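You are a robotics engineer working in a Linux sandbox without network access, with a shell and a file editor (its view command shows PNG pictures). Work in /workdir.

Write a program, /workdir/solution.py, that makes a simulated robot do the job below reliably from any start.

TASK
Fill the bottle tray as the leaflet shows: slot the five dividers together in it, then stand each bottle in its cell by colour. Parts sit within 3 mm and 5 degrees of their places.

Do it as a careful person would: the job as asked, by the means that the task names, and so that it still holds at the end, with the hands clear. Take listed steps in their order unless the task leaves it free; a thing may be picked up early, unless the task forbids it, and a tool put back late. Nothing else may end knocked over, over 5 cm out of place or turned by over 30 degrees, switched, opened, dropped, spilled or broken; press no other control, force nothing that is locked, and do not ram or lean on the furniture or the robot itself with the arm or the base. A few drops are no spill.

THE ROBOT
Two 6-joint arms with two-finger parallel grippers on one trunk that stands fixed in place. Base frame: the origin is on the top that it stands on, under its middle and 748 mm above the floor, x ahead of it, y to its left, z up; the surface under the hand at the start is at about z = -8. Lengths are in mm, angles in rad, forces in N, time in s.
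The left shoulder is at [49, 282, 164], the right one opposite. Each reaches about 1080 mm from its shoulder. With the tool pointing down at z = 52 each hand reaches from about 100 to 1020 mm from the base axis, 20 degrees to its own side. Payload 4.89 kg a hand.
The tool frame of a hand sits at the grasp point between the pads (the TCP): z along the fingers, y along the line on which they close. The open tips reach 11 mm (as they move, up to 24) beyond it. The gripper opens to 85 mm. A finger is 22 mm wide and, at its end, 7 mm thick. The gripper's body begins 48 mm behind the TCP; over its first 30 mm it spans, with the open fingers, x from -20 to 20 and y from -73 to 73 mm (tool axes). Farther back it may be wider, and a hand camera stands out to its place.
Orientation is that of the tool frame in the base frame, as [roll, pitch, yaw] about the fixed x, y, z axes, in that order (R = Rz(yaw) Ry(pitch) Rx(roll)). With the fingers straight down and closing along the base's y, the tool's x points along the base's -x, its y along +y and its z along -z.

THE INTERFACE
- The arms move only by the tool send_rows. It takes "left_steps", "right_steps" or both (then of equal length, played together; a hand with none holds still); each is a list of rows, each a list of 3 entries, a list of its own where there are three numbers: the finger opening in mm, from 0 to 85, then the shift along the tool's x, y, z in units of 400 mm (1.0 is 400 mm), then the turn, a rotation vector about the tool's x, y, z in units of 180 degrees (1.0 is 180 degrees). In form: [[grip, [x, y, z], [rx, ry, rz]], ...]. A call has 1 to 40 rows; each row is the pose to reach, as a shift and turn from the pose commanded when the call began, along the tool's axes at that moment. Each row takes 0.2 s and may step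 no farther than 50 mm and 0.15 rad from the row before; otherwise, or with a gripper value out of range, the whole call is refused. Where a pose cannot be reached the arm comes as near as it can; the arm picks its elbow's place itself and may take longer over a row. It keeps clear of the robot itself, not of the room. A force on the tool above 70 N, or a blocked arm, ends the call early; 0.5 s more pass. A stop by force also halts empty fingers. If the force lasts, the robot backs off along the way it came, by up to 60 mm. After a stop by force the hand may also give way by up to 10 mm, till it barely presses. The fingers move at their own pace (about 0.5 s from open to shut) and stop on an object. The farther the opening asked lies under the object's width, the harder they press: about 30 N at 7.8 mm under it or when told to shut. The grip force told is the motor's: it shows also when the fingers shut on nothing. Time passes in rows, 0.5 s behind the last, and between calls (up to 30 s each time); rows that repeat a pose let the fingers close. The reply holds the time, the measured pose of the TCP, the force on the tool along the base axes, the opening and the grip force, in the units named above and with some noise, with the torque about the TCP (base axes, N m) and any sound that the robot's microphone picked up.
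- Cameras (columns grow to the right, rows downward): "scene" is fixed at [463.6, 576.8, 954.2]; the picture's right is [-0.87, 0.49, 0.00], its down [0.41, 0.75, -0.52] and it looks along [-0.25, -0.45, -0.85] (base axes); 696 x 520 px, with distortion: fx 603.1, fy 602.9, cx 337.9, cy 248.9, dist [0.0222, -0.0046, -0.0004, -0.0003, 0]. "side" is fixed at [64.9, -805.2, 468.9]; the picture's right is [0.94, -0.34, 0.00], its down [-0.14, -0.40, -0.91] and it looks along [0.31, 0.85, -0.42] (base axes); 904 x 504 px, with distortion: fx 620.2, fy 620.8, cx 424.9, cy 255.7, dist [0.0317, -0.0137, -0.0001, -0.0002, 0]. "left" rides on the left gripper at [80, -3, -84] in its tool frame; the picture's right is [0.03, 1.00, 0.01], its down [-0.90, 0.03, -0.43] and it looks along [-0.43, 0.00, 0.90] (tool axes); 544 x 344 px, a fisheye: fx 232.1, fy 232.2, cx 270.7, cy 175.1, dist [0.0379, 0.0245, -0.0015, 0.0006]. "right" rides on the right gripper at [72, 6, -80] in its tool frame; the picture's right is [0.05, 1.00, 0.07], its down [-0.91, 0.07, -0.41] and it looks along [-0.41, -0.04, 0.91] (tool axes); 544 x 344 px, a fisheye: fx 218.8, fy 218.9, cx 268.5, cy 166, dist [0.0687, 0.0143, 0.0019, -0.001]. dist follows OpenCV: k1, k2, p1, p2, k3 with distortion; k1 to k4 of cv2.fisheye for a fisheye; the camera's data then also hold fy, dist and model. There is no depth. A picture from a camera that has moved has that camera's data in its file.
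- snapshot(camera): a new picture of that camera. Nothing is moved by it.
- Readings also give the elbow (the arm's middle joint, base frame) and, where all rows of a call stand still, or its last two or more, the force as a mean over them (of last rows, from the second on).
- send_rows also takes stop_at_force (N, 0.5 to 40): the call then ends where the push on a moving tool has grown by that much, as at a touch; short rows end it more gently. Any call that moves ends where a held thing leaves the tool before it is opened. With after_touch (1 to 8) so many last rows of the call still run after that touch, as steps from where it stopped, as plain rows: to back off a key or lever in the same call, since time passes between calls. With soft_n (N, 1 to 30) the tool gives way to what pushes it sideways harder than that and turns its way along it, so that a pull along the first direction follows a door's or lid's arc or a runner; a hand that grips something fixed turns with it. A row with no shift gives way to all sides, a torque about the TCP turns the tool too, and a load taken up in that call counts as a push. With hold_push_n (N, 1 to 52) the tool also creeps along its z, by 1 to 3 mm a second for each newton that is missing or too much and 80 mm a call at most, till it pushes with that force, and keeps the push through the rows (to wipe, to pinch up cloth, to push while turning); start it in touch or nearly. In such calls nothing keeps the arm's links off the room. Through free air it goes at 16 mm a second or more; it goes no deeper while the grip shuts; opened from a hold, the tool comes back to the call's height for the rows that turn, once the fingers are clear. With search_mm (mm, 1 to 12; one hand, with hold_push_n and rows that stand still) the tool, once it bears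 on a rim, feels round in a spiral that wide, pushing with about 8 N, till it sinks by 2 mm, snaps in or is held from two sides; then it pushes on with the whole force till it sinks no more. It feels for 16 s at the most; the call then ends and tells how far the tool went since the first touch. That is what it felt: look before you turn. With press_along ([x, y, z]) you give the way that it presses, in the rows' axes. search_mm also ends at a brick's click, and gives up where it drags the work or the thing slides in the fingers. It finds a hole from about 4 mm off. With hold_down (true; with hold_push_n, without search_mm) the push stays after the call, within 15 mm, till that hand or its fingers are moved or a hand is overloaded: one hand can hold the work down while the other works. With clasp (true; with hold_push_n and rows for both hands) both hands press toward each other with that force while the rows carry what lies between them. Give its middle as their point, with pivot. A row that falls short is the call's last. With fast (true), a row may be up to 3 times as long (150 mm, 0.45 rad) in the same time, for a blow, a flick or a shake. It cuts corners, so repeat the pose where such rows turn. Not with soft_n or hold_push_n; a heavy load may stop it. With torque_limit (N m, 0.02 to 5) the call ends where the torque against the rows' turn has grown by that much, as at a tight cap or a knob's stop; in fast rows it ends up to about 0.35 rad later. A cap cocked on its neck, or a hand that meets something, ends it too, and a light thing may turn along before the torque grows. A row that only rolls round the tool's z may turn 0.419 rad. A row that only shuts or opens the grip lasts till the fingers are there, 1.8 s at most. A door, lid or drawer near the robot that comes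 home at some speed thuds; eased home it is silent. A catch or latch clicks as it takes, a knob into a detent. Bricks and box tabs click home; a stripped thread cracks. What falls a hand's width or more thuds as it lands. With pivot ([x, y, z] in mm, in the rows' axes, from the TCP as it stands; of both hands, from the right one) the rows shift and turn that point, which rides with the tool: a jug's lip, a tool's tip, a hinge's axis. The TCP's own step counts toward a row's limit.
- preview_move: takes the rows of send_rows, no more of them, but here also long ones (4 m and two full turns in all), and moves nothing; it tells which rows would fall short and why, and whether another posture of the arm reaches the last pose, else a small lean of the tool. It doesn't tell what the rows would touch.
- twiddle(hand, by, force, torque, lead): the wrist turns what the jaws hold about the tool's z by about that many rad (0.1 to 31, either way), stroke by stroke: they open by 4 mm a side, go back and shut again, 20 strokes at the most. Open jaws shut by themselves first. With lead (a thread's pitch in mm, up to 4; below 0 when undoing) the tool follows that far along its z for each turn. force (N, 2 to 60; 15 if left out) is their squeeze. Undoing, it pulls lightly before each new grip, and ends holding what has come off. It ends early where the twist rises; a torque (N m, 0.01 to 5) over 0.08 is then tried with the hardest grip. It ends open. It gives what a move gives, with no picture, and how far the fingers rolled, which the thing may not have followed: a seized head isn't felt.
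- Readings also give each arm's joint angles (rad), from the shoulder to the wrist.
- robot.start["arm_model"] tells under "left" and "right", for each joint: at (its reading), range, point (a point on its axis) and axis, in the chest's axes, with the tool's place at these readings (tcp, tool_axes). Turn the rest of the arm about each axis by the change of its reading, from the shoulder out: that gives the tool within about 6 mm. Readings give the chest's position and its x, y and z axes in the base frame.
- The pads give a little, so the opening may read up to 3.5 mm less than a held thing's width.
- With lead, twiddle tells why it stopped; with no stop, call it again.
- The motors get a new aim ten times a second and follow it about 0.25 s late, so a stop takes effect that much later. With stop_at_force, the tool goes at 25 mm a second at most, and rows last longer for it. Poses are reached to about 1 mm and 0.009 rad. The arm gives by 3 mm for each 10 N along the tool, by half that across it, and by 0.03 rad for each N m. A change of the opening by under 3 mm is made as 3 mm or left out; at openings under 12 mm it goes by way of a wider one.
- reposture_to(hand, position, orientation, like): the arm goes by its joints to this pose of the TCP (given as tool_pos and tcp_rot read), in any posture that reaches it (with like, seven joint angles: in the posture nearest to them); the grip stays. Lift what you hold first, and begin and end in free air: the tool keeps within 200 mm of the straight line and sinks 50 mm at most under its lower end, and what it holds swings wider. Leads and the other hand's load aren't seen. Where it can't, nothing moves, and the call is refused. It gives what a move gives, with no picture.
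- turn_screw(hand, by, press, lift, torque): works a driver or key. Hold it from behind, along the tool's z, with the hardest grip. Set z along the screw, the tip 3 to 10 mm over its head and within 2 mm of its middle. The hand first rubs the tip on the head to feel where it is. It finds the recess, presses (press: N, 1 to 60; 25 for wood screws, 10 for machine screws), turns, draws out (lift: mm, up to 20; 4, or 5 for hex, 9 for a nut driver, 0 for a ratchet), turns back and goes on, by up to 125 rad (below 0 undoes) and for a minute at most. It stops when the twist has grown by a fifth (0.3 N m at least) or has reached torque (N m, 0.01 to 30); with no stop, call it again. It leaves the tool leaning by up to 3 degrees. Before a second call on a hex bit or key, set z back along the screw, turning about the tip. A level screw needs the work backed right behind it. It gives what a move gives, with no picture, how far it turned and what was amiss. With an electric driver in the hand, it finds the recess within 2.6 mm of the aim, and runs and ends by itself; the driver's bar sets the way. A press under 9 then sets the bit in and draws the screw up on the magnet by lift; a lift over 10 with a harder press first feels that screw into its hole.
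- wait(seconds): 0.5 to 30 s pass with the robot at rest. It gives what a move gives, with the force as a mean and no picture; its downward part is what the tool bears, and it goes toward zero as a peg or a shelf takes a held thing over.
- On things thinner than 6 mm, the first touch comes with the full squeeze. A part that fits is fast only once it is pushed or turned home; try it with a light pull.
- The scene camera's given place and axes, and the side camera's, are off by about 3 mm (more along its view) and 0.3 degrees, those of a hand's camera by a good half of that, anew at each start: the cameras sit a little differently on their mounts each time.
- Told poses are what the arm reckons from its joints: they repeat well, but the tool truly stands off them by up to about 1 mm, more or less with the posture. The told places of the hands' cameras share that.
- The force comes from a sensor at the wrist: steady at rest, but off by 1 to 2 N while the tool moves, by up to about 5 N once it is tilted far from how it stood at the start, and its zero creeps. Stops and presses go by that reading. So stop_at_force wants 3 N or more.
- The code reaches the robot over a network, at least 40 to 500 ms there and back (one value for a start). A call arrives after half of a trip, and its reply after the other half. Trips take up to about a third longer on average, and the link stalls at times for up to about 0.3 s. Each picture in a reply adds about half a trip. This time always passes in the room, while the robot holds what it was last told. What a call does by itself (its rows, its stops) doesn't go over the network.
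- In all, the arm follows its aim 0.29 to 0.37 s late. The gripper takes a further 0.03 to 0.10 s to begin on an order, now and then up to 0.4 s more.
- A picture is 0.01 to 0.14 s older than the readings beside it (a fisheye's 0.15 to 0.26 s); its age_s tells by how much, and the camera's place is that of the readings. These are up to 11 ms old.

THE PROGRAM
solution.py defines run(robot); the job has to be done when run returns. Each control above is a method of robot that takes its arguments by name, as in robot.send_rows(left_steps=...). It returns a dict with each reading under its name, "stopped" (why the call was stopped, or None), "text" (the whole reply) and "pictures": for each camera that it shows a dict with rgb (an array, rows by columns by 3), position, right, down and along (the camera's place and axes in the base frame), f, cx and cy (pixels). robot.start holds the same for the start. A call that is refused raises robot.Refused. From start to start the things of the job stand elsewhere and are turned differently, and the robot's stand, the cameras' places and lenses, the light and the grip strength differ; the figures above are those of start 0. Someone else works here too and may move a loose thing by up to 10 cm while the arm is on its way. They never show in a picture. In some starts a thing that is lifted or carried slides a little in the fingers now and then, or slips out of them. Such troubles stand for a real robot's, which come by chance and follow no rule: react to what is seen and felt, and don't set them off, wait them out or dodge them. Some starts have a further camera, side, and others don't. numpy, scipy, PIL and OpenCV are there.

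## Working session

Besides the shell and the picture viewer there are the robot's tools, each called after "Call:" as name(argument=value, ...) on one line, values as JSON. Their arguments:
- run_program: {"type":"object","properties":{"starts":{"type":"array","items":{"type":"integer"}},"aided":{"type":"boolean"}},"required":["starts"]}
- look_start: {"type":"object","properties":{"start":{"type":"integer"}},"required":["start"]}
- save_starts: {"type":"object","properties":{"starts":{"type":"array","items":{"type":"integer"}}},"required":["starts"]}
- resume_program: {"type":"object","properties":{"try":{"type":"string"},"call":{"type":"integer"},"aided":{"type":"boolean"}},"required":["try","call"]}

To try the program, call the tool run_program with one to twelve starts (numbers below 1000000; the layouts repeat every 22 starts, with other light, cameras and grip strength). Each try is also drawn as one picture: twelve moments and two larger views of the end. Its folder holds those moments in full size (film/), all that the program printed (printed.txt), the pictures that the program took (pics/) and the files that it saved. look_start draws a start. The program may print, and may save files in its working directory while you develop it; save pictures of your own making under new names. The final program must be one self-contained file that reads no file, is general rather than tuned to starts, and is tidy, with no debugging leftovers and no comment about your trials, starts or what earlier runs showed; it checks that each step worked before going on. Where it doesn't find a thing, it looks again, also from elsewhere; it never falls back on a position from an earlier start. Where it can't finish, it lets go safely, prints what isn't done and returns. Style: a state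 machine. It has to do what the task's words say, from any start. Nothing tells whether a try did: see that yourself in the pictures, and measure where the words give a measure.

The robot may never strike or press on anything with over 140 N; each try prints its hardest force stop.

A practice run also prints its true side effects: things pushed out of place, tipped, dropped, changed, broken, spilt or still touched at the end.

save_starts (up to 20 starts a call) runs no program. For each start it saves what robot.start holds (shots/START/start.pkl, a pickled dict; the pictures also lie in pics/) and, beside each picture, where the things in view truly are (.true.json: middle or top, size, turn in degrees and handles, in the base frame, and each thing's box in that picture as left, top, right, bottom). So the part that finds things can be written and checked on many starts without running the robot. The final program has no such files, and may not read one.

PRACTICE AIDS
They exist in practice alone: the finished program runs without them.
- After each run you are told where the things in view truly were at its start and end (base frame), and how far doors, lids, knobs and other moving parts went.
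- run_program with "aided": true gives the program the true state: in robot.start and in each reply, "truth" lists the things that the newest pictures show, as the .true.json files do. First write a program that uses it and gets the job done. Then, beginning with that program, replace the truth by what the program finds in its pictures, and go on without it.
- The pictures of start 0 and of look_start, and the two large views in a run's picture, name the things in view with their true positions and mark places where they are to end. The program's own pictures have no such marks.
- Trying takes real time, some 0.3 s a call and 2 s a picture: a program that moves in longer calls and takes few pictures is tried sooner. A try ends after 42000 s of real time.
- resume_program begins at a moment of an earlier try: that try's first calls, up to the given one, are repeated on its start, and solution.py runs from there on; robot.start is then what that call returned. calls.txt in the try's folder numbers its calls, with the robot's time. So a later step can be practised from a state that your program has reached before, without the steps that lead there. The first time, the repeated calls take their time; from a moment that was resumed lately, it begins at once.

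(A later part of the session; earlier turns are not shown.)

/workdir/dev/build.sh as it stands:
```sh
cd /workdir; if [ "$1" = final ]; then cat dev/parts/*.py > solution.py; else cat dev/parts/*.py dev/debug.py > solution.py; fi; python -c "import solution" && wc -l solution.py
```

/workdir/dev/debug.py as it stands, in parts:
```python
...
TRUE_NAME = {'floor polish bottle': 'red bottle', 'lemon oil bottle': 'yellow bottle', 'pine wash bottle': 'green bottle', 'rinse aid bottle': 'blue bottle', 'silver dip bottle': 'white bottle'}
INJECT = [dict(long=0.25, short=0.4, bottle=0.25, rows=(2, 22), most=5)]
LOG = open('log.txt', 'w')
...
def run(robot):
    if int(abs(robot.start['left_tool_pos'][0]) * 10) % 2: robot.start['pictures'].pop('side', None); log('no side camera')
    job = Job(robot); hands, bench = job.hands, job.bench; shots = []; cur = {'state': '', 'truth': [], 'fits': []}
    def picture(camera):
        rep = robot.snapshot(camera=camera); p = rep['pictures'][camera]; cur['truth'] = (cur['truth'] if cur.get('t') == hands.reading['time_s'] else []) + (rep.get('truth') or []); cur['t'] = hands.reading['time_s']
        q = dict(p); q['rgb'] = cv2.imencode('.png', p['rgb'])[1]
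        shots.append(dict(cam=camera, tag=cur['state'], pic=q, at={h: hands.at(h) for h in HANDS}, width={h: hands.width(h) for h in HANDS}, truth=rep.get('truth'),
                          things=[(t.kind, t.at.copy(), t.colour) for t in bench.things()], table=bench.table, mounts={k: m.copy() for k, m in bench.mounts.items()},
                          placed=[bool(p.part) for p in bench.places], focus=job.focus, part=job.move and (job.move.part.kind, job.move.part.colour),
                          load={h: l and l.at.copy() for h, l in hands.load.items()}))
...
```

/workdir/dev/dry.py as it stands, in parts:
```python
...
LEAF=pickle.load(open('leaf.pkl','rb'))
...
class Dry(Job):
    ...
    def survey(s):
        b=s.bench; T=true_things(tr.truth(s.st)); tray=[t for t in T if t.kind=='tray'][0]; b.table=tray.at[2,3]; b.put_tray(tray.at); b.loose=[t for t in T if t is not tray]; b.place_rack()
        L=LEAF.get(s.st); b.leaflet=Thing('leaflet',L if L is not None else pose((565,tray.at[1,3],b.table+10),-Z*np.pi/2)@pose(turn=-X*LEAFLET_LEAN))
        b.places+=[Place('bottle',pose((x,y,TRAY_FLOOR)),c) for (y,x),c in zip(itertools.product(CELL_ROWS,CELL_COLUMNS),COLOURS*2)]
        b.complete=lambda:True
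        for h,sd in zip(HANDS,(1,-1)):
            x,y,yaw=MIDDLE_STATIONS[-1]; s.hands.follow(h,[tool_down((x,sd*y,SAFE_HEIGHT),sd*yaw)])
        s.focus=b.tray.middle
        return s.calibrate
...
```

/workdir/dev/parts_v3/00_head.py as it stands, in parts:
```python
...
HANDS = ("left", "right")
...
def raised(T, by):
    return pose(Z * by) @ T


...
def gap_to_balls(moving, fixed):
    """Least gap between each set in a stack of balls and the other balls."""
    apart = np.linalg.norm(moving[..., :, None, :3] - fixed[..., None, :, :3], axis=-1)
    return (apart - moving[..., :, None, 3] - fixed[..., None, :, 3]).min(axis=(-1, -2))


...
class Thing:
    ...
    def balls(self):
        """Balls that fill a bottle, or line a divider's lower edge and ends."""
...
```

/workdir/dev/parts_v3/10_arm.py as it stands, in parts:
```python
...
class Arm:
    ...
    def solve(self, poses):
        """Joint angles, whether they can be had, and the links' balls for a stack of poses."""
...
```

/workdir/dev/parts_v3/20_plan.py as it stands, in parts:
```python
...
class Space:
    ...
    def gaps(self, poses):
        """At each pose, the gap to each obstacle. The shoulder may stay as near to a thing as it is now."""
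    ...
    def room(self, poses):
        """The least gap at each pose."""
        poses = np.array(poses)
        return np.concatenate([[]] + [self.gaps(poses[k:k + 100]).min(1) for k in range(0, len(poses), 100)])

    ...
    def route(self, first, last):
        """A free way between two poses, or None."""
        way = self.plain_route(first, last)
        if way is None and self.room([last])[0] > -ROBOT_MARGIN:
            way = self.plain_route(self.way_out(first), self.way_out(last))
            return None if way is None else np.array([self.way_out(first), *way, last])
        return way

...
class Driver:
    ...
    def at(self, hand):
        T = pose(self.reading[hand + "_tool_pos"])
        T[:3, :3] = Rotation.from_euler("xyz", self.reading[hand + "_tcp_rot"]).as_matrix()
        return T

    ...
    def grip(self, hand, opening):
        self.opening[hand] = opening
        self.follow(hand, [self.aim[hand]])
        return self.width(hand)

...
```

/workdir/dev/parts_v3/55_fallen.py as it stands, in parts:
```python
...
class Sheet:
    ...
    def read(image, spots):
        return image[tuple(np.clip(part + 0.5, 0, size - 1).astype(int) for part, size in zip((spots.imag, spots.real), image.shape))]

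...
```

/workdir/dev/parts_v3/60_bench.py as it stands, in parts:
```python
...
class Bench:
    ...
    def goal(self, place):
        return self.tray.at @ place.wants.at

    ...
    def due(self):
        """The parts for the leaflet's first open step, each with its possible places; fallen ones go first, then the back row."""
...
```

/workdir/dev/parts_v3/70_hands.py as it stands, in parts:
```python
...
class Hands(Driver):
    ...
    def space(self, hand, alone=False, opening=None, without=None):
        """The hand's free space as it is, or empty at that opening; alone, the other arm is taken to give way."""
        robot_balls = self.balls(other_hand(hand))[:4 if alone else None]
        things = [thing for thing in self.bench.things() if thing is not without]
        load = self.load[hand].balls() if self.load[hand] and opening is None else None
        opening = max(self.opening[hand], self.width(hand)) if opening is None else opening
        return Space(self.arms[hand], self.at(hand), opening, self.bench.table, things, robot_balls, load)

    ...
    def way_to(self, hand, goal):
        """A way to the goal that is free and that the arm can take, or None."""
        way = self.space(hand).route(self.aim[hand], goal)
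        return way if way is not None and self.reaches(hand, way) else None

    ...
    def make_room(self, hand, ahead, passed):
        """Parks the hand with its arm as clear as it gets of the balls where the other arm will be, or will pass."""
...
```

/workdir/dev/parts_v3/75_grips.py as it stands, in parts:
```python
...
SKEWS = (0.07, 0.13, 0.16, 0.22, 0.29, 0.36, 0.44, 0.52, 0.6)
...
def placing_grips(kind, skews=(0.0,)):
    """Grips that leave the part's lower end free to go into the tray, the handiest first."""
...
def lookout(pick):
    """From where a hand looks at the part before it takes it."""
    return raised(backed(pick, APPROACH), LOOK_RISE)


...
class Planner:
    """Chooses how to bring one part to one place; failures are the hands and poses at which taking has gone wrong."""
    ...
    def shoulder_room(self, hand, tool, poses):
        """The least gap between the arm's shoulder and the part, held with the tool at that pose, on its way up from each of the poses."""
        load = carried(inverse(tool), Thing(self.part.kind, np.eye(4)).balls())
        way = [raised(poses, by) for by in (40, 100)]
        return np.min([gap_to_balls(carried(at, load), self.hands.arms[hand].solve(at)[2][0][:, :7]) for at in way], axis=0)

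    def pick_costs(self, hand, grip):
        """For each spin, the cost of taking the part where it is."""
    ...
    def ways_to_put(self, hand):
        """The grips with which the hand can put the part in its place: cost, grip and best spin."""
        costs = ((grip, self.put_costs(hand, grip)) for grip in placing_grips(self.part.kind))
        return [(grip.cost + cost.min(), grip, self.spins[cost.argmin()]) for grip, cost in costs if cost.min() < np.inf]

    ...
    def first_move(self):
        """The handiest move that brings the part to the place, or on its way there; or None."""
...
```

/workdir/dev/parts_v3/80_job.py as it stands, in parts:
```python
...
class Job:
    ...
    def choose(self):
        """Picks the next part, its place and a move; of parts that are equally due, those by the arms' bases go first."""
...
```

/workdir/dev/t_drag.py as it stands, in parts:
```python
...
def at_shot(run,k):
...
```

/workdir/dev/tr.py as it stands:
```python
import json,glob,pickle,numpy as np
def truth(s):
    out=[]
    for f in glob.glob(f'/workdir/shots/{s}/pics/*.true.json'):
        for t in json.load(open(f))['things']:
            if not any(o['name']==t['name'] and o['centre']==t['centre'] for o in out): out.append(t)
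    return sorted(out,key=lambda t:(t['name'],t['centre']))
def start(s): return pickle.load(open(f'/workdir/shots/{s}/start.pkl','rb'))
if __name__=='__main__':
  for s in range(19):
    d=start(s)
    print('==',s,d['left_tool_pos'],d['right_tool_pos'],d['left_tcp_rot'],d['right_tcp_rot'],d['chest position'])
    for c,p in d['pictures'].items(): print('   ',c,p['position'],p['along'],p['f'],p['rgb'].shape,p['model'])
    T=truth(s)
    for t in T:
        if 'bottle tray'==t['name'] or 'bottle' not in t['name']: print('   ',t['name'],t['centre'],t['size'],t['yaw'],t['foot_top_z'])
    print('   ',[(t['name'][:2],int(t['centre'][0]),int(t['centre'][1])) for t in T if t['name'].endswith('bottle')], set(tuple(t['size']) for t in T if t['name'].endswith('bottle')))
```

```bash
cd /workdir/dev && python - <<'E'
import re
s=open('dry.py').read()
s=s.replace("L=LEAF.get(s.st);","L=LEAF.get(s.st if s.st==163 else {19:41}.get(s.st%22,s.st%22));")
open('dry.py','w').write(s)
E
python dry.py 151 41 173; tail -30 ../runs/024_start151/calls.txt | cut -c1-200; ls ../runs/024_start151/pics | tail -20
```

```text
The tray is filled.
151 GR sR sR sL sL bR bR bR bR bR bR bR bR bR- bL t=511 cpu 10 worst 2.9
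The tray is filled.
41 GR sR sR sL sL bR bR bR bR bR bR bR bR bR- bL t=512 cpu 10 worst 2.8
The tray is filled.
173 GR sR sR sL sL bR bR bR bR bR bR bR bR bR- bL t=522 cpu 11 worst 2.8
185 375.4 s snapshot
186 377.6 s send_rows
187 377.7 s snapshot
188 378.0 s snapshot
189 379.2 s send_rows
190 380.3 s send_rows
191 381.3 s send_rows
192 387.2 s send_rows
193 388.5 s send_rows
194 389.7 s send_rows
195 391.0 s send_rows
196 392.1 s send_rows
197 394.8 s send_rows
198 395.8 s send_rows
199 396.9 s send_rows
200 398.5 s send_rows
201 398.7 s snapshot
202 402.9 s preview_move
203 405.1 s send_rows
204 405.3 s snapshot
205 405.6 s preview_move
206 410.2 s send_rows
207 410.4 s snapshot
208 410.8 s preview_move
209 415.2 s send_rows
210 415.4 s preview_move
211 420.1 s send_rows
212 420.2 s snapshot
213 421.7 s send_rows
214 422.8 s send_rows
196_left.json
196_left.png
200_left.json
200_left.png
216_left.json
216_left.png
217_right.json
217_right.png
219_left.json
219_left.png
220_right.json
220_right.png
234_left.json
234_left.png
237_left.json
237_left.png
241_left.json
241_left.png
246_left.json
246_left.png
```

```bash
cd /workdir/dev && python - <<'E'
s=open('debug.py').read()
s=s.replace("INJECT = [dict(long=0.25, short=0.4, bottle=0.25, rows=(2, 22), most=5)]","INJECT = []\nDROP_SIDE = False")
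s=s.replace("    if int(abs(robot.start['left_tool_pos'][0]) * 10) % 2:","    if DROP_SIDE and int(abs(robot.start['left_tool_pos'][0]) * 10) % 2:")
open('debug.py','w').write(s)
E
sh build.sh; cat t_drag.py | head -30; cat lg.sh
```

```text
2430 solution.py
from dry import *
def at_shot(run,k):
    R=Rec(run); x=R.shots[k]; st=int(run.split('start')[1])%22; j=Dry(41 if st==19 else st); j.survey(); b=j.bench; T=R.things(k)
    b.table=x['table']; b.tray=T[0]; b.rack,b.leaflet=[next((t for t in T if t.kind==n),None) for n in ('rack','leaflet')]; rest=[t for t in T if t.kind in SLOTS]
    for p,f in zip(b.places,x['placed']):
        if f: p.part=rest.pop(0)
    b.loose=rest
    for h in HANDS: j.hands.follow(h,[x['at'][h]])
    del b.complete
    return j,R
if __name__=='__main__':
  ims=[]
  for run,k in (('013_start33',78),('013_start47',103),('013_start47',158)):
    j,R=at_shot(run,k); b=j.bench; V=[R.view(i) for i in range(k-5,k)]
    b.adopt(b.sightings(V,area_round(R.shots[k]['focus'],170))[0].thing); part=b.loose[-1]
    P=Planner(j.hands,part,[p for p in b.places if not p.part][0],[]); tried=[]; v=V[2]; im=draw(v,[part],scale=1)[::-1,::-1].copy()
    for n in range(3):
        h,touch,shift=P.drag(tried); tried.append(shift); p=apply(touch,Z*24); print(run,k,h,p-part.middle,touch[:3,2],shift)
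        a,c=v.project(np.array([p,p+shift])).astype(int); cv2.arrowedLine(im,tuple(a),tuple(c),[(0,0,255),(0,255,255),(255,0,0)][n],2)
    ims.append(im[::-1,::-1].copy())
  mont(ims,3,1.1)
# condensed log: lg.sh RUN from to
awk -v a=${2:-0} -v b=${3:-99999} '{if ($1+0>0 && $1!="stop") t=$1+0; if (t>=a && t<=b) print}' /workdir/runs/$1/log.txt | grep -vE " (release|press|lift|carry|recover|insert|take_over) +[0-9.]+s *$" | sed -E 's/ +[0-9.]+s / /; s/table .*missing/miss/; s/leaflet True//; s/stopped in row [0-9]+ \([a-z]+ hand\)://; s/array//g; s/ divider//g; s/\| tray.*off/off/; s/\| tray.*//; s/ +/ /g' | cut -c1-170
```

Call:
run_program(starts=[151], aided=true)

```text
start 151: the program ran to its end; ended at 417 s after 220 calls; force stops 0; side effects: none; picture: runs/026_start151/film.png
truly, at the start (base frame, mm): bottle tray middle [207.0, 91.0, 18.0], turned -87.0 degrees; long divider middle [240.0, 369.0, 30.0], turned 33.0 degrees; short divider middle [201.0, 429.0, 38.0], turned -147.0 degrees; short divider middle [220.0, 399.0, 38.0], turned -147.0 degrees; short divider middle [259.0, 338.0, 38.0], turned -147.0 degrees; short divider middle [278.0, 308.0, 38.0], turned -147.0 degrees; floor polish bottle middle [336.0, -77.0, 47.0], turned 3.0 degrees; floor polish bottle middle [397.0, -158.0, 47.0], turned 26.0 degrees; lemon oil bottle middle [275.0, -245.0, 47.0], turned 85.0 degrees; lemon oil bottle middle [66.0, -120.0, 47.0], turned 7.0 degrees; pine wash bottle middle [223.0, -290.0, 47.0], turned -5.0 degrees; pine wash bottle middle [255.0, -146.0, 47.0], turned 138.0 degrees; rinse aid bottle middle [342.0, -334.0, 47.0], turned -150.0 degrees; rinse aid bottle middle [436.0, -222.0, 47.0], turned 168.0 degrees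; silver dip bottle middle [362.0, 34.0, 47.0], turned 69.0 degrees; silver dip bottle middle [339.0, -184.0, 47.0], turned 2.0 degrees
truly, at the end (base frame, mm): bottle tray middle [208.0, 91.0, 18.0], turned -87.0 degrees; long divider middle [208.0, 91.0, 26.0], turned 93.0 degrees; short divider middle [201.0, 429.0, 38.0], turned -147.0 degrees; short divider middle [204.0, 163.0, 34.0], turned -177.0 degrees; short divider middle [207.0, 115.0, 34.0], turned -177.0 degrees; short divider middle [209.0, 67.0, 34.0], turned -176.0 degrees; floor polish bottle middle [336.0, -77.0, 47.0], turned 3.0 degrees; floor polish bottle middle [397.0, -158.0, 47.0], turned 26.0 degrees; lemon oil bottle middle [275.0, -245.0, 47.0], turned 85.0 degrees; lemon oil bottle middle [66.0, -120.0, 47.0], turned 7.0 degrees; pine wash bottle middle [223.0, -290.0, 47.0], turned -5.0 degrees; pine wash bottle middle [255.0, -146.0, 47.0], turned 138.0 degrees; rinse aid bottle middle [342.0, -334.0, 47.0], turned -150.0 degrees; rinse aid bottle middle [436.0, -222.0, 47.0], turned 168.0 degrees; silver dip bottle middle [362.0, 34.0, 47.0], turned 69.0 degrees; silver dip bottle middle [339.0, -184.0, 47.0], turned 2.0 degrees
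Not in place: short divider, red bottle, yellow bottle, green bottle, blue bottle, white bottle, red bottle, yellow bottle, green bottle, blue bottle, white bottle
```

```bash
cd /workdir/dev && sh lg.sh 026_start151 | grep -E "choose|!!|inspect"; cat > t_151.py <<'E'
from t_drag import *
R=Rec('026_start151'); k=len(R.shots)-3
j,R=at_shot('026_start151',k); b=j.bench
for part,places in b.due():
  for place in places:
    P=Planner(j.hands,part,place,[]); print(part.name,part.middle,b.goal(place)[:3,3])
    m=P.first_move(); print(m and (m.hand,m.cost,m.grip.point))
    for h in HANDS:
        print(h,'puts',[(round(c,1),g.point[::2],g.tool[0,2].round(2)) for c,g,s in P.ways_to_put(h)][:6])
        print(h,'picks',[(P.pick_costs(h,g),g.point[::2],g.tool[0,2].round(2)) for g in placing_grips('short') if P.pick_costs(h,g).min()<1e9][:6])
E
python t_151.py
```

```text
 95 17 choose long at [238.8 369. 29.2] by right w4 p[ 0. 46.] dir[ 0. -0. -1.] cost 16.2 
 142 23 choose short at [201.4 429. 37.2] by right w4 p[20. 58.] dir[ 0. -0. -1.] cost 19.2 
 148 23 choose short at [201.4 429. 37.2] by right w4 p[20. 58.] dir[ 0. -0. -1.] cost 39.2 
 148 23 choose short at [201.4 429. 37.2] by right w4 p[20. 58.] dir[ 0. -0. -1.] cost 59.2 
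 148 23 choose short at [201.4 429. 37.2] by right w4 p[20. 58.] dir[ 0. -0. -1.] cost 79.2 
 148 23 choose short at [201.4 429. 37.2] by right w4 p[20. 58.] dir[ 0. -0. -1.] cost 99.2 
 148 23 choose short at [201.4 429. 37.2] by right w4 p[20. 58.] dir[ 0. -0. -1.] cost 119.2 
 148 23 choose short at [220.8 398.6 37.2] by right w4 p[20. 58.] dir[ 0. -0. -1.] cost 18.5 
 275 29 choose short at [258.8 337.7 37.2] by left w4 p[20. 58.] dir[ 0. -0. -1.] cost 3.6 
 335 35 choose short at [278.7 308.3 37.2] by left w4 p[20. 58.] dir[ 0. -0. -1.] cost 3.5 
 393 41 choose 
 414 41 inspect miss [] []
 !! Not in place: short, red bottle, yellow bottle, green bottle, blue bottle, white bottle, red bottle, yellow bottle, green bottle, blue bottle, white bottle
short divider [199.99 429.26  37.2 ] [211.61  19.42  -1.8 ]
('right', np.float64(19.93630002241866), array([20.,  0., 58.]))
left puts [(np.float64(2.4), array([20., 58.]), np.float64(0.0)), (np.float64(7.8), array([20., 58.]), np.float64(0.3)), (np.float64(8.7), array([20., 58.]), np.float64(-0.3)), (np.float64(9.4), array([-20.,  58.]), np.float64(0.0)), (np.float64(13.4), array([20., 58.]), np.float64(0.52)), (np.float64(15.7), array([-20.,  58.]), np.float64(0.3))]
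left picks []
right puts [(np.float64(2.4), array([20., 58.]), np.float64(0.0)), (np.float64(7.8), array([20., 58.]), np.float64(0.3)), (np.float64(8.7), array([20., 58.]), np.float64(-0.3)), (np.float64(9.4), array([-20.,  58.]), np.float64(0.0)), (np.float64(13.4), array([20., 58.]), np.float64(0.52)), (np.float64(15.7), array([-20.,  58.]), np.float64(0.3))]
right picks [(array([2.54,  inf]), array([20., 58.]), np.float64(0.0)), (array([43.51,   inf]), array([20., 58.]), np.float64(0.3)), (array([11.59,   inf]), array([32., 58.]), np.float64(0.3)), (array([42.76,   inf]), array([20., 68.]), np.float64(0.3))]
```

```bash
cd /workdir/dev && awk '$1+0>=135 && $1+0<=280 || /stop/' ../runs/026_start151/log.txt | cut -c1-220 | head -40; awk '$2>=138 && $2<=175' ../runs/026_start151/calls.txt; cat > t_151.py <<'E'
from t_drag import *
j,R=at_shot('026_start151',22); b=j.bench; H=j.hands
print(R.shots[22]['tag'],[H.at(h)[:3,3] for h in HANDS])
j.choose(); m=j.move; print(m.hand,m.part.middle,m.cost)
goal=lookout(m.pick); hand=m.hand
print('cramped',H.space(hand,True,85.).room([goal]), H.arms[hand].solve(np.array([goal,m.pick]))[0])
way=H.space(hand,alone=True).route(H.aim[hand],goal); print('alone',way is not None and len(way))
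ahead=np.vstack([H.balls(hand,at) for at in [goal,m.pick]])
H.make_room('left',ahead,np.vstack([H.balls(hand,at) for at in way[::3]])); print('parked',H.at('left')[:3,3],H.arms['left'].solve(H.at('left')[None])[0])
print('gap',gap_to_balls(ahead,H.balls('left')), gap_to_balls(np.vstack([H.balls(hand,at) for at in way[::3]]),H.balls('left')))
print('way',H.way_to(hand,goal) is not None, H.space(hand).gaps(goal[None]))
E
python t_151.py
```

```text
      stop left [205.5  91.2  22.2] F [-0.1 -0.5  1.5] w 0.0 stopped in row 30 (left hand): the force [] short 17.2
      stop right [207.7  90.8  57.5] F [ 0.3 -0.2  0.8] w 4.0 stopped in row 23 (right hand): the forc [] short 6.6
  137  22 insert     6.7s 
  139  22 release    2.0s 
  142  22 check      2.1s  | tray err[ 0.2 -0.7 -0.8]  1.00/1.00/316 off [-0.1 -0.2] 0.99/1.00/186 true err[ 0.2 -0.7 -0.8] tilt 0.0/0
  142  23 choose     0.2s short divider at [201.4 429.   37.2] by right w4 p[20. 58.] dir[ 0. -0. -1.] cost 19.2  
      stop PREVIEW right [207.7  90.8 130.1] [218.2 439.8 128.2] 18 right hand would fall short: row 17 (row 17: the arm would meet the robot's body; short by 3.0 mm and 0.017 rad; no clear posture reaches the last pose 
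  148  23 approach   3.6s 
  148  23 choose     0.6s short divider at [201.4 429.   37.2] by right w4 p[20. 58.] dir[ 0. -0. -1.] cost 39.2  
      stop PREVIEW right [207.7  90.8 130.1] [218.2 439.8 128.2] 18 right hand would fall short: row 17 (row 17: the arm would meet the robot's body; short by 3.0 mm and 0.017 rad; no clear posture reaches the last pose 
  148  23 approach   0.6s 
  148  23 choose    14.6s short divider at [201.4 429.   37.2] by right w4 p[20. 58.] dir[ 0. -0. -1.] cost 59.2  
      stop PREVIEW right [207.7  90.8 130.1] [218.2 439.8 128.2] 18 right hand would fall short: row 17 (row 17: the arm would meet the robot's body; short by 3.0 mm and 0.017 rad; no clear posture reaches the last pose 
  148  23 approach   6.3s 
  148  23 choose    14.9s short divider at [201.4 429.   37.2] by right w4 p[20. 58.] dir[ 0. -0. -1.] cost 79.2  
      stop PREVIEW right [207.7  90.8 130.1] [218.2 439.8 128.2] 18 right hand would fall short: row 17 (row 17: the arm would meet the robot's body; short by 3.0 mm and 0.017 rad; no clear posture reaches the last pose 
  148  23 approach   6.9s 
  148  23 choose    14.9s short divider at [201.4 429.   37.2] by right w4 p[20. 58.] dir[ 0. -0. -1.] cost 99.2  
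      stop PREVIEW right [207.7  90.8 130.1] [218.2 439.8 128.2] 18 right hand would fall short: row 17 (row 17: the arm would meet the robot's body; short by 3.0 mm and 0.017 rad; no clear posture reaches the last pose 
  148  23 approach   7.1s 
  148  23 choose    14.1s short divider at [201.4 429.   37.2] by right w4 p[20. 58.] dir[ 0. -0. -1.] cost 119.2  
      stop PREVIEW right [207.7  90.8 130.1] [218.2 439.8 128.2] 18 right hand would fall short: row 17 (row 17: the arm would meet the robot's body; short by 3.0 mm and 0.017 rad; no clear posture reaches the last pose 
  148  23 approach   7.0s 
  148  23 choose    15.3s short divider at [220.8 398.6  37.2] by right w4 p[20. 58.] dir[ 0. -0. -1.] cost 18.5  
  230  23 approach  11.5s err[ 0.4 -0.6 -0.8] tilt 0.0/0 0.95/0.72/57 d[-0.4  0.   0.  -0.  -0.   0.2]
  240  24 grasp      5.7s 
  242  24 lift       2.5s 
  251  24 carry      8.5s 
  251  24 show       0.0s 
  254  24 align      5.9s err[-0.7 -1.  -0.7] tilt 0.4/0 0.98/0.98/113 d[ 0.5 -0.3  0.   0.   0.1  0. ] n6 W | tray err[-0.3 -0.1 -0.8]  0.97/0.99/597 0.98/1.00/597
      stop right [183.8 162.   69.3] F [ 0.  -0.1  0.9] w 4.0 stopped in row 24 (right hand): the forc [] short 6.2
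  263  28 insert    10.4s 
  266  28 release    2.2s 
      stop right [202.8 160.1  92.3] F [ 0.1 -0.5  2.1] w 0.0 stopped in row 10 (right hand): the forc [] short 10.1
  272  28 press      5.1s 
  275  28 check      2.4s  | tray err[-0.2 -0.2 -0.8]  0.99/1.00/309 off [0.4 0.5] 0.92/0.99/72 true err[-0.2 -0.3 -0.8] tilt 0.0/0
  275  29 choose    11.5s short divider at [258.8 337.7  37.2] by left w4 p[20. 58.] dir[ 0. -0. -1.] cost 3.6  
      stop left [226.3 116.8  70.1] F [-0.3  0.2  1.3] w 4.0 stopped in row 24 (left hand): the force [] short 6.0
      stop left [205.9 117.7  92.1] F [-0.9  0.8  1.8] w 0.0 stopped in row 10 (left hand): the force [] short 9.9
      stop left [228.7  69.   70. ] F [-0.5  0.   1.1] w 4.0 stopped in row 24 (left hand): the force [] short 6.3
85 139.2 s send_rows
86 140.3 s send_rows
87 141.9 s send_rows
88 142.1 s snapshot
89 143.0 s preview_move
90 147.6 s send_rows
91 147.8 s preview_move
92 147.9 s preview_move
93 148.8 s preview_move
94 148.9 s preview_move
95 163.7 s preview_move
96 163.8 s preview_move
check [array([ 98.2,  84.7, 220.1]), array([207.3,  90.3, 127.9])]
right [201.36 429.04  37.2 ] 19.36184012589155
cramped [8.82] [[ 1.23  1.07  0.5   1.57  1.57 -2.48]
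 [ 1.23  1.08  0.62  1.7   1.57 -2.48]]
alone 18
parked [469.11 169.21 420.  ] [[ 0.27 -0.06  1.44  1.38  1.57  0.27]]
gap 32.0153240982784 38.71833084115755
way True [[274.02  80.88   8.82 176.93 240.42 276.94 146.34 257.25 322.54 392.72 376.44 326.21 358.3   81.8  187.59 270.4  210.92 187.59 101.09  94.95 114.95 218.57 250.44 252.22 379.58 193.7   63.13  46.16
   69.5   98.6  295.05 281.33 358.04 222.9  235.62 281.17 350.61 305.77 258.06 262.1  122.95]]
```

```bash
cd /workdir/dev && cat > t_151.py <<'E'
from t_drag import *
j,R=at_shot('026_start151',22); b=j.bench; H=j.hands
j.choose(); m=j.move; part=m.part
print(H.arms['left'].limits.T, H.arms['left'].base)
P=Planner(H,part,m.place,[])
for g in placing_grips('short')[:30]:
  for s in P.spins:
    pk=part.at@s@g.taking
    J,ok,_=H.arms['left'].solve(np.array([pk,raised(pk,115)]))
    print(g.point[::2],g.tool[0,2].round(2),J[0],J[1],ok,H.space('left',True,16.,part).gaps(pk[None])[0][:3],P.shoulder_room('left',g.taking,pk[None]))
for sk in SKEWS:
    mv=[(g.point[::2],g.tool[0,2].round(2),P.pick_costs('left',g).min().round(1)) for g in placing_grips('short',(sk,-sk)) if P.pick_costs('left',g).min()<1e9]
    print(sk,mv[:5])
E
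python t_151.py | cut -c1-230; grep -hE "choose.*short" ../runs/*_start{41,129}/log.txt | cut -c1-150
```

```text
[[-2.97 -1.66  0.03 -1.15 -2.97 -3.05]
 [ 2.97  1.95  2.86  4.76  2.97  3.05]] [ 59.9 420.1 164. ]
[20. 58.] 0.0 [-1.12 -1.26  2.78  1.52  1.57  2.59] [-1.12 -1.17  2.48  1.31  1.57  2.59] [False False] [-999. -999. -999.] [-61.49]
[20. 58.] 0.0 [-1.56 -1.76  2.7   0.94  1.57 -0.99] [-1.56 -1.47  2.44  0.97  1.57 -0.99] [False False] [-999. -999. -999.] [-71.93]
[20. 58.] 0.3 [-1.35 -1.86  2.77  1.12  1.36  2.38] [-1.35 -1.53  2.52  1.2   1.36  2.38] [False False] [-999. -999. -999.] [-77.77]
[20. 58.] 0.3 [-0.98 -0.93  2.72  1.52  1.69 -0.39] [-0.98 -0.96  2.43  1.19  1.69 -0.39] [ True  True] [-87.15  78.42  -8.43] [-48.78]
[20. 58.] -0.3 [-0.89 -0.67  2.68  1.72  1.66  2.84] [-0.89 -0.79  2.4   1.33  1.66  2.84] [ True  True] [-12.96  78.93  63.  ] [-40.97]
[20. 58.] -0.3 [-0.96 -1.88  2.79  1.18  1.46 -0.38] [-0.96 -1.54  2.53  1.27  1.46 -0.38] [False False] [-999. -999. -999.] [-47.8]
[-20.  58.] 0.0 [-1.56 -1.76  2.7   0.94  1.57  2.15] [-1.56 -1.47  2.44  0.97  1.57  2.15] [False False] [-999. -999. -999.] [-71.93]
[-20.  58.] 0.0 [-1.12 -1.26  2.78  1.52  1.57 -0.55] [-1.12 -1.17  2.48  1.31  1.57 -0.55] [False False] [-999. -999. -999.] [-61.49]
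[20. 58.] 0.52 [-0.72 -2.08  2.9   1.36  1.49  3.01] [-0.72 -1.62  2.66  1.59  1.49  3.01] [False False] [-999. -999. -999.] [-26.4]
[20. 58.] 0.52 [-0.86 -0.53  2.64  1.58  1.72 -0.25] [-0.86 -0.68  2.38  1.17  1.72 -0.25] [ True  True] [-49.56  77.71 114.64] [-38.53]
[20. 58.] -0.52 [-0.81 -0.36  2.57  1.67  1.7   2.93] [-0.81 -0.53  2.33  1.26  1.7   2.93] [ True  True] [ 23.58  78.2  177.2 ] [-34.41]
[20. 58.] -0.52 [-0.17 -2.07  2.89  1.33  1.78  0.35] [-0.17 -1.62  2.65  1.55  1.78  0.35] [False False] [-999. -999. -999.] [20.36]
[-20.  58.] 0.3 [-0.96 -1.88  2.79  1.18  1.46  2.76] [-0.96 -1.54  2.53  1.27  1.46  2.76] [False False] [-999. -999. -999.] [-47.8]
[-20.  58.] 0.3 [-0.89 -0.67  2.68  1.72  1.66 -0.31] [-0.89 -0.79  2.4   1.33  1.66 -0.31] [ True  True] [-50.63  78.93  63.  ] [-40.97]
[-20.  58.] -0.3 [-0.98 -0.93  2.72  1.52  1.69  2.75] [-0.98 -0.96  2.43  1.19  1.69  2.75] [ True  True] [-57.58  78.42  -8.43] [-48.78]
[-20.  58.] -0.3 [-1.35 -1.86  2.77  1.12  1.36 -0.76] [-1.35 -1.53  2.52  1.2   1.36 -0.76] [False False] [-999. -999. -999.] [-77.77]
[32. 58.] 0.0 [-1.06 -1.14  2.78  1.64  1.57  2.65] [-1.06 -1.1   2.48  1.38  1.57  2.65] [ True  True] [-54.81  80.88 -52.76] [-56.13]
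[32. 58.] 0.0 [-1.5  -1.76  2.7   0.94  1.57 -0.93] [-1.5  -1.47  2.44  0.97  1.57 -0.93] [False False] [-999. -999. -999.] [-75.47]
[20. 58.] 0.72 [-0.05 -2.51  2.98  1.2   1.93 -2.77] [-0.05 -1.72  2.8   1.81  1.93 -2.77] [False False] [-999. -999. -999.] [28.92]
[20. 58.] 0.72 [-0.81 -0.22  2.55  1.55  1.74 -0.17] [-0.81 -0.44  2.33  1.11  1.74 -0.17] [ True  True] [-13.74  77.33 226.43] [-33.61]
[20. 58.] -0.72 [-0.77 -0.1   2.46  1.57  1.72  3.  ] [-0.77 -0.31  2.26  1.16  1.72  3.  ] [False False] [-999. -999. -999.] [-30.87]
[20. 58.] -0.72 [ 0.29 -2.44  2.95  1.11  2.14  0.68] [ 0.29 -1.73  2.76  1.63  2.14  0.68] [False False] [-999. -999. -999.] [35.42]
[-20.  58.] 0.52 [-0.17 -2.07  2.89  1.33  1.78 -2.79] [-0.17 -1.62  2.65  1.55  1.78 -2.79] [False False] [-999. -999. -999.] [20.36]
[-20.  58.] 0.52 [-0.81 -0.36  2.57  1.67  1.7  -0.21] [-0.81 -0.53  2.33  1.26  1.7  -0.21] [ True  True] [-10.09  78.2  177.2 ] [-34.41]
[-20.  58.] -0.52 [-0.86 -0.53  2.64  1.58  1.72  2.89] [-0.86 -0.68  2.38  1.17  1.72  2.89] [ True  True] [-19.01  77.71 114.64] [-38.53]
[-20.  58.] -0.52 [-0.72 -2.08  2.9   1.36  1.49 -0.13] [-0.72 -1.62  2.66  1.59  1.49 -0.13] [False False] [-999. -999. -999.] [-26.4]
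[32. 58.] 0.3 [-1.43 -1.86  2.77  1.11  1.34  2.3 ] [-1.43 -1.53  2.51  1.18  1.34  2.3 ] [False False] [-999. -999. -999.] [-78.48]
[32. 58.] 0.3 [-1.01 -1.02  2.73  1.44  1.7  -0.43] [-1.01 -1.02  2.44  1.15  1.7  -0.43] [ True  True] [-92.05  78.2  -31.74] [-52.17]
[32. 58.] -0.3 [-0.87 -0.61  2.66  1.76  1.66  2.85] [-0.87 -0.74  2.39  1.36  1.66  2.85] [ True  True] [ 0.3  79.04 83.84] [-39.29]
[32. 58.] -0.3 [-0.81 -1.88  2.79  1.2   1.5  -0.23] [-0.81 -1.54  2.54  1.29  1.5  -0.23] [False False] [-999. -999. -999.] [-33.75]
[-32.  58.] 0.0 [-1.5  -1.76  2.7   0.94  1.57  2.21] [-1.5  -1.47  2.44  0.97  1.57  2.21] [False False] [-999. -999. -999.] [-75.47]
[-32.  58.] 0.0 [-1.06 -1.14  2.78  1.64  1.57 -0.49] [-1.06 -1.1   2.48  1.38  1.57 -0.49] [ True  True] [-94.28  80.88 -52.76] [-56.13]
[-20.  58.] 0.72 [ 0.29 -2.44  2.95  1.11  2.14 -2.47] [ 0.29 -1.73  2.76  1.63  2.14 -2.47] [False False] [-999. -999. -999.] [35.42]
[-20.  58.] 0.72 [-0.77 -0.1   2.46  1.57  1.72 -0.14] [-0.77 -0.31  2.26  1.16  1.72 -0.14] [ True  True] [ 26.76  77.79 222.55] [-30.87]
[-20.  58.] -0.72 [-0.81 -0.22  2.55  1.55  1.74  2.98] [-0.81 -0.44  2.33  1.11  1.74  2.98] [ True  True] [ 13.28  77.33 226.43] [-33.61]
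[-20.  58.] -0.72 [-0.05 -2.51  2.98  1.2   1.93  0.38] [-0.05 -1.72  2.8   1.81  1.93  0.38] [False False] [-999. -999. -999.] [28.92]
[32. 58.] 0.52 [-0.89 -2.07  2.89  1.34  1.41  2.87] [-0.89 -1.62  2.66  1.57  1.41  2.87] [False False] [-999. -999. -999.] [-41.06]
[32. 58.] 0.52 [-0.88 -0.59  2.66  1.55  1.73 -0.27] [-0.88 -0.73  2.4   1.14  1.73 -0.27] [ True  True] [-60.49  77.52  93.26] [-40.11]
[32. 58.] -0.52 [-0.8  -0.31  2.54  1.69  1.69  2.94] [-0.8  -0.49  2.31  1.28  1.69  2.94] [ True  True] [ 36.3   78.32 194.22] [-33.43]
[32. 58.] -0.52 [-0.03 -2.06  2.88  1.3   1.84  0.47] [-0.03 -1.62  2.65  1.51  1.84  0.47] [False False] [-999. -999. -999.] [30.82]
[-32.  58.] 0.3 [-0.81 -1.88  2.79  1.2   1.5   2.91] [-0.81 -1.54  2.54  1.29  1.5   2.91] [False False] [-999. -999. -999.] [-33.75]
[-32.  58.] 0.3 [-0.87 -0.61  2.66  1.76  1.66 -0.29] [-0.87 -0.74  2.39  1.36  1.66 -0.29] [ True  True] [-38.16  79.04  83.84] [-39.29]
[-32.  58.] -0.3 [-1.01 -1.02  2.73  1.44  1.7   2.71] [-1.01 -1.02  2.44  1.15  1.7   2.71] [ True  True] [-71.86  78.2  -31.74] [-52.17]
[-32.  58.] -0.3 [-1.43 -1.86  2.77  1.11  1.34 -0.84] [-1.43 -1.53  2.51  1.18  1.34 -0.84] [False False] [-999. -999. -999.] [-78.48]
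[20. 68.] 0.0 [-1.12 -1.26  2.75  1.49  1.57  2.59] [-1.12 -1.16  2.46  1.29  1.57  2.59] [False False] [-999. -999. -999.] [-61.49]
[20. 68.] 0.0 [-1.56 -1.73  2.68  0.95  1.57 -0.99] [-1.56 -1.45  2.41  0.96  1.57 -0.99] [False False] [-999. -999. -999.] [-71.93]
[32. 58.] 0.72 [-0.2  -2.53  2.98  1.22  1.84 -2.88] [-0.2  -1.71  2.81  1.86  1.84 -2.88] [False False] [-999. -999. -999.] [18.06]
[32. 58.] 0.72 [-0.82 -0.26  2.58  1.53  1.75 -0.17] [-0.82 -0.48  2.35  1.09  1.75 -0.17] [ True  True] [-25.69  77.16 218.77] [-34.61]
[32. 58.] -0.72 [-0.77 -0.06  2.43  1.57  1.71  3.  ] [-0.77 -0.27  2.23  1.17  1.71  3.  ] [False False] [-999. -999. -999.] [-30.18]
[32. 58.] -0.72 [ 0.36 -2.41  2.94  1.08  2.18  0.75] [ 0.36 -1.73  2.75  1.58  2.18  0.75] [False False] [-999. -999. -999.] [35.42]
[-32.  58.] 0.52 [-0.03 -2.06  2.88  1.3   1.84 -2.67] [-0.03 -1.62  2.65  1.51  1.84 -2.67] [False False] [-999. -999. -999.] [30.82]
[-32.  58.] 0.52 [-0.8  -0.31  2.54  1.69  1.69 -0.2 ] [-0.8  -0.49  2.31  1.28  1.69 -0.2 ] [ True  True] [  2.1   78.32 194.22] [-33.43]
[-32.  58.] -0.52 [-0.88 -0.59  2.66  1.55  1.73  2.88] [-0.88 -0.73  2.4   1.14  1.73  2.88] [ True  True] [-32.07  77.52  93.26] [-40.11]
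[-32.  58.] -0.52 [-0.89 -2.07  2.89  1.34  1.41 -0.28] [-0.89 -1.62  2.66  1.57  1.41 -0.28] [False False] [-999. -999. -999.] [-41.06]
[20. 68.] 0.3 [-1.35 -1.82  2.75  1.14  1.36  2.38] [-1.35 -1.51  2.49  1.2   1.36  2.38] [False False] [-999. -999. -999.] [-77.77]
[20. 68.] 0.3 [-0.98 -0.94  2.7   1.48  1.69 -0.39] [-0.98 -0.96  2.41  1.17  1.69 -0.39] [ True  True] [-78.85  78.42 -11.31] [-48.78]
[20. 68.] -0.3 [-0.89 -0.69  2.65  1.67  1.66  2.84] [-0.89 -0.79  2.38  1.3   1.66  2.84] [ True  True] [-10.87  78.93  55.76] [-40.97]
[20. 68.] -0.3 [-0.96 -1.84  2.77  1.21  1.46 -0.38] [-0.96 -1.52  2.51  1.27  1.46 -0.38] [False False] [-999. -999. -999.] [-47.8]
[-20.  68.] 0.0 [-1.56 -1.73  2.68  0.95  1.57  2.15] [-1.56 -1.45  2.41  0.96  1.57  2.15] [False False] [-999. -999. -999.] [-71.93]
[-20.  68.] 0.0 [-1.12 -1.26  2.75  1.49  1.57 -0.55] [-1.12 -1.16  2.46  1.29  1.57 -0.55] [False False] [-999. -999. -999.] [-61.49]
0.07 []
0.13 []
0.16 []
0.22 []
0.29 []
0.36 [(array([20., 58.]), np.float64(0.0), np.float64(42.1)), (array([32., 58.]), np.float64(0.0), np.float64(41.2))]
0.44 [(array([20., 58.]), np.float64(0.0), np.float64(42.0)), (array([20., 58.]), np.float64(-0.3), np.float64(42.1)), (array([-20.,  58.]), np.float64(-0.3), np.float64(42.2)), (array([32., 58.]), np.float64(0.0), np.float64(42.0
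0.52 [(array([20., 68.]), np.float64(0.0), np.float64(6.9)), (array([20., 68.]), np.float64(-0.3), np.float64(10.3)), (array([20., 68.]), np.float64(-0.52), np.float64(41.2)), (array([-20.,  68.]), np.float64(0.3), np.float64(10.3
0.6 [(array([20., 68.]), np.float64(0.0), np.float64(41.1)), (array([20., 68.]), np.float64(-0.3), np.float64(42.0)), (array([-20.,  68.]), np.float64(0.3), np.float64(42.0)), (array([-20.,  68.]), np.float64(-0.3), np.float64(42.
  136  21 choose     0.1s short divider at [200.4 429.6  39.3] by left w4 p[20. 58.] dir[-0.5 -0.  -0.9] cost 15.6  
  255  43 choose     0.1s short divider at [215.7 167.7  71. ] by left w4 p[20. 58.] dir[ 0. -0. -1.] cost 2.6  
  348  59 choose     0.1s short divider at [268.9 165.6  58.3] by left w4 p[20. 58.] dir[-0.5 -0.  -0.9] cost 14.9  
  399  65 choose     0.2s short divider at [220.3 399.   39.3] by right w4 p[20. 58.] dir[ 0. -0. -1.] cost 17.5  
  457  71 choose     0.1s short divider at [259.  338.3  39.3] by left w4 p[20. 58.] dir[ 0. -0. -1.] cost 3.6  
  508  77 choose     0.1s short divider at [277.8 308.1  39.3] by left w4 p[20. 58.] dir[ 0. -0. -1.] cost 3.5  
  191  32 choose     0.2s short divider at [200.5 429.   39.2] by left w4 p[20. 58.] dir[-0.5 -0.  -0.9] cost 17.6  
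  385  62 choose     0.1s short divider at [149.4 213.1  46.1] by left w4 p[20. 58.] dir[ 0. -0. -1.] cost 3.7 ENGAGED 
  416  64 choose     0.2s short divider at [219.8 398.5  39.2] by right w4 p[20. 58.] dir[ 0. -0. -1.] cost 17.5  
  522  78 choose     0.1s short divider at [152.2 170.9  84. ] by left w4 p[20. 58.] dir[ 0. -0. -1.] cost 2.8  grep: ../runs/*_start41/log.txt: No such file or directory
```

Call:
save_starts(starts=[308,309,310,311,312,313,314,315,316,317,318,319,320,321,322,323,324,325,326,327])

```text
shots/308: start.pkl, pics/000_scene.true.json, pics/000_right.true.json, pics/000_left.true.json, pics/000_side.true.json
shots/309: start.pkl, pics/000_scene.true.json, pics/000_right.true.json, pics/000_left.true.json, pics/000_side.true.json
shots/310: start.pkl, pics/000_scene.true.json, pics/000_right.true.json, pics/000_left.true.json, pics/000_side.true.json
shots/311: start.pkl, pics/000_scene.true.json, pics/000_right.true.json, pics/000_left.true.json, pics/000_side.true.json
shots/312: start.pkl, pics/000_scene.true.json, pics/000_right.true.json, pics/000_left.true.json, pics/000_side.true.json
shots/313: start.pkl, pics/000_scene.true.json, pics/000_right.true.json, pics/000_left.true.json, pics/000_side.true.json
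shots/314: start.pkl, pics/000_scene.true.json, pics/000_right.true.json, pics/000_left.true.json, pics/000_side.true.json
shots/315: start.pkl, pics/000_scene.true.json, pics/000_right.true.json, pics/000_left.true.json, pics/000_side.true.json
shots/316: start.pkl, pics/000_scene.true.json, pics/000_right.true.json, pics/000_left.true.json, pics/000_side.true.json
shots/317: start.pkl, pics/000_scene.true.json, pics/000_right.true.json, pics/000_left.true.json, pics/000_side.true.json
shots/318: start.pkl, pics/000_scene.true.json, pics/000_right.true.json, pics/000_left.true.json, pics/000_side.true.json
shots/319: start.pkl, pics/000_scene.true.json, pics/000_right.true.json, pics/000_left.true.json, pics/000_side.true.json
shots/320: start.pkl, pics/000_scene.true.json, pics/000_right.true.json, pics/000_left.true.json, pics/000_side.true.json
shots/321: start.pkl, pics/000_scene.true.json, pics/000_right.true.json, pics/000_left.true.json, pics/000_side.true.json
shots/322: start.pkl, pics/000_scene.true.json, pics/000_right.true.json, pics/000_left.true.json, pics/000_side.true.json
shots/323: start.pkl, pics/000_scene.true.json, pics/000_right.true.json, pics/000_left.true.json, pics/000_side.true.json
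shots/324: start.pkl, pics/000_scene.true.json, pics/000_right.true.json, pics/000_left.true.json, pics/000_side.true.json
shots/325: start.pkl, pics/000_scene.true.json, pics/000_right.true.json, pics/000_left.true.json, pics/000_side.true.json
shots/326: start.pkl, pics/000_scene.true.json, pics/000_right.true.json, pics/000_left.true.json, pics/000_side.true.json
shots/327: start.pkl, pics/000_scene.true.json, pics/000_right.true.json, pics/000_left.true.json, pics/000_side.true.json
```

Call:
save_starts(starts=[328,329,330,331,332,333,334,335,336,337,338,339,340,341,342,343,344,345,346,347])

```text
shots/328: start.pkl, pics/000_scene.true.json, pics/000_right.true.json, pics/000_left.true.json, pics/000_side.true.json
shots/329: start.pkl, pics/000_scene.true.json, pics/000_right.true.json, pics/000_left.true.json, pics/000_side.true.json
shots/330: start.pkl, pics/000_scene.true.json, pics/000_right.true.json, pics/000_left.true.json, pics/000_side.true.json
shots/331: start.pkl, pics/000_scene.true.json, pics/000_right.true.json, pics/000_left.true.json, pics/000_side.true.json
shots/332: start.pkl, pics/000_scene.true.json, pics/000_right.true.json, pics/000_left.true.json, pics/000_side.true.json
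shots/333: start.pkl, pics/000_scene.true.json, pics/000_right.true.json, pics/000_left.true.json, pics/000_side.true.json
shots/334: start.pkl, pics/000_scene.true.json, pics/000_right.true.json, pics/000_left.true.json, pics/000_side.true.json
shots/335: start.pkl, pics/000_scene.true.json, pics/000_right.true.json, pics/000_left.true.json, pics/000_side.true.json
shots/336: start.pkl, pics/000_scene.true.json, pics/000_right.true.json, pics/000_left.true.json, pics/000_side.true.json
shots/337: start.pkl, pics/000_scene.true.json, pics/000_right.true.json, pics/000_left.true.json, pics/000_side.true.json
shots/338: start.pkl, pics/000_scene.true.json, pics/000_right.true.json, pics/000_left.true.json, pics/000_side.true.json
shots/339: start.pkl, pics/000_scene.true.json, pics/000_right.true.json, pics/000_left.true.json, pics/000_side.true.json
shots/340: start.pkl, pics/000_scene.true.json, pics/000_right.true.json, pics/000_left.true.json, pics/000_side.true.json
shots/341: start.pkl, pics/000_scene.true.json, pics/000_right.true.json, pics/000_left.true.json, pics/000_side.true.json
shots/342: start.pkl, pics/000_scene.true.json, pics/000_right.true.json, pics/000_left.true.json, pics/000_side.true.json
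shots/343: start.pkl, pics/000_scene.true.json, pics/000_right.true.json, pics/000_left.true.json, pics/000_side.true.json
shots/344: start.pkl, pics/000_scene.true.json, pics/000_right.true.json, pics/000_left.true.json, pics/000_side.true.json
shots/345: start.pkl, pics/000_scene.true.json, pics/000_right.true.json, pics/000_left.true.json, pics/000_side.true.json
shots/346: start.pkl, pics/000_scene.true.json, pics/000_right.true.json, pics/000_left.true.json, pics/000_side.true.json
shots/347: start.pkl, pics/000_scene.true.json, pics/000_right.true.json, pics/000_left.true.json, pics/000_side.true.json
```

Call:
save_starts(starts=[348,349,350,351,352,353,354,355,356,357,358,359,360,361,362,363,364,365,366,367])

```text
shots/348: start.pkl, pics/000_scene.true.json, pics/000_right.true.json, pics/000_left.true.json, pics/000_side.true.json
shots/349: start.pkl, pics/000_scene.true.json, pics/000_right.true.json, pics/000_left.true.json, pics/000_side.true.json
shots/350: start.pkl, pics/000_scene.true.json, pics/000_right.true.json, pics/000_left.true.json, pics/000_side.true.json
shots/351: start.pkl, pics/000_scene.true.json, pics/000_right.true.json, pics/000_left.true.json, pics/000_side.true.json
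shots/352: start.pkl, pics/000_scene.true.json, pics/000_right.true.json, pics/000_left.true.json, pics/000_side.true.json
shots/353: start.pkl, pics/000_scene.true.json, pics/000_right.true.json, pics/000_left.true.json, pics/000_side.true.json
shots/354: start.pkl, pics/000_scene.true.json, pics/000_right.true.json, pics/000_left.true.json, pics/000_side.true.json
shots/355: start.pkl, pics/000_scene.true.json, pics/000_right.true.json, pics/000_left.true.json, pics/000_side.true.json
shots/356: start.pkl, pics/000_scene.true.json, pics/000_right.true.json, pics/000_left.true.json, pics/000_side.true.json
shots/357: start.pkl, pics/000_scene.true.json, pics/000_right.true.json, pics/000_left.true.json, pics/000_side.true.json
shots/358: start.pkl, pics/000_scene.true.json, pics/000_right.true.json, pics/000_left.true.json, pics/000_side.true.json
shots/359: start.pkl, pics/000_scene.true.json, pics/000_right.true.json, pics/000_left.true.json, pics/000_side.true.json
shots/360: start.pkl, pics/000_scene.true.json, pics/000_right.true.json, pics/000_left.true.json, pics/000_side.true.json
shots/361: start.pkl, pics/000_scene.true.json, pics/000_right.true.json, pics/000_left.true.json, pics/000_side.true.json
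shots/362: start.pkl, pics/000_scene.true.json, pics/000_right.true.json, pics/000_left.true.json, pics/000_side.true.json
shots/363: start.pkl, pics/000_scene.true.json, pics/000_right.true.json, pics/000_left.true.json, pics/000_side.true.json
shots/364: start.pkl, pics/000_scene.true.json, pics/000_right.true.json, pics/000_left.true.json, pics/000_side.true.json
shots/365: start.pkl, pics/000_scene.true.json, pics/000_right.true.json, pics/000_left.true.json, pics/000_side.true.json
shots/366: start.pkl, pics/000_scene.true.json, pics/000_right.true.json, pics/000_left.true.json, pics/000_side.true.json
shots/367: start.pkl, pics/000_scene.true.json, pics/000_right.true.json, pics/000_left.true.json, pics/000_side.true.json
```

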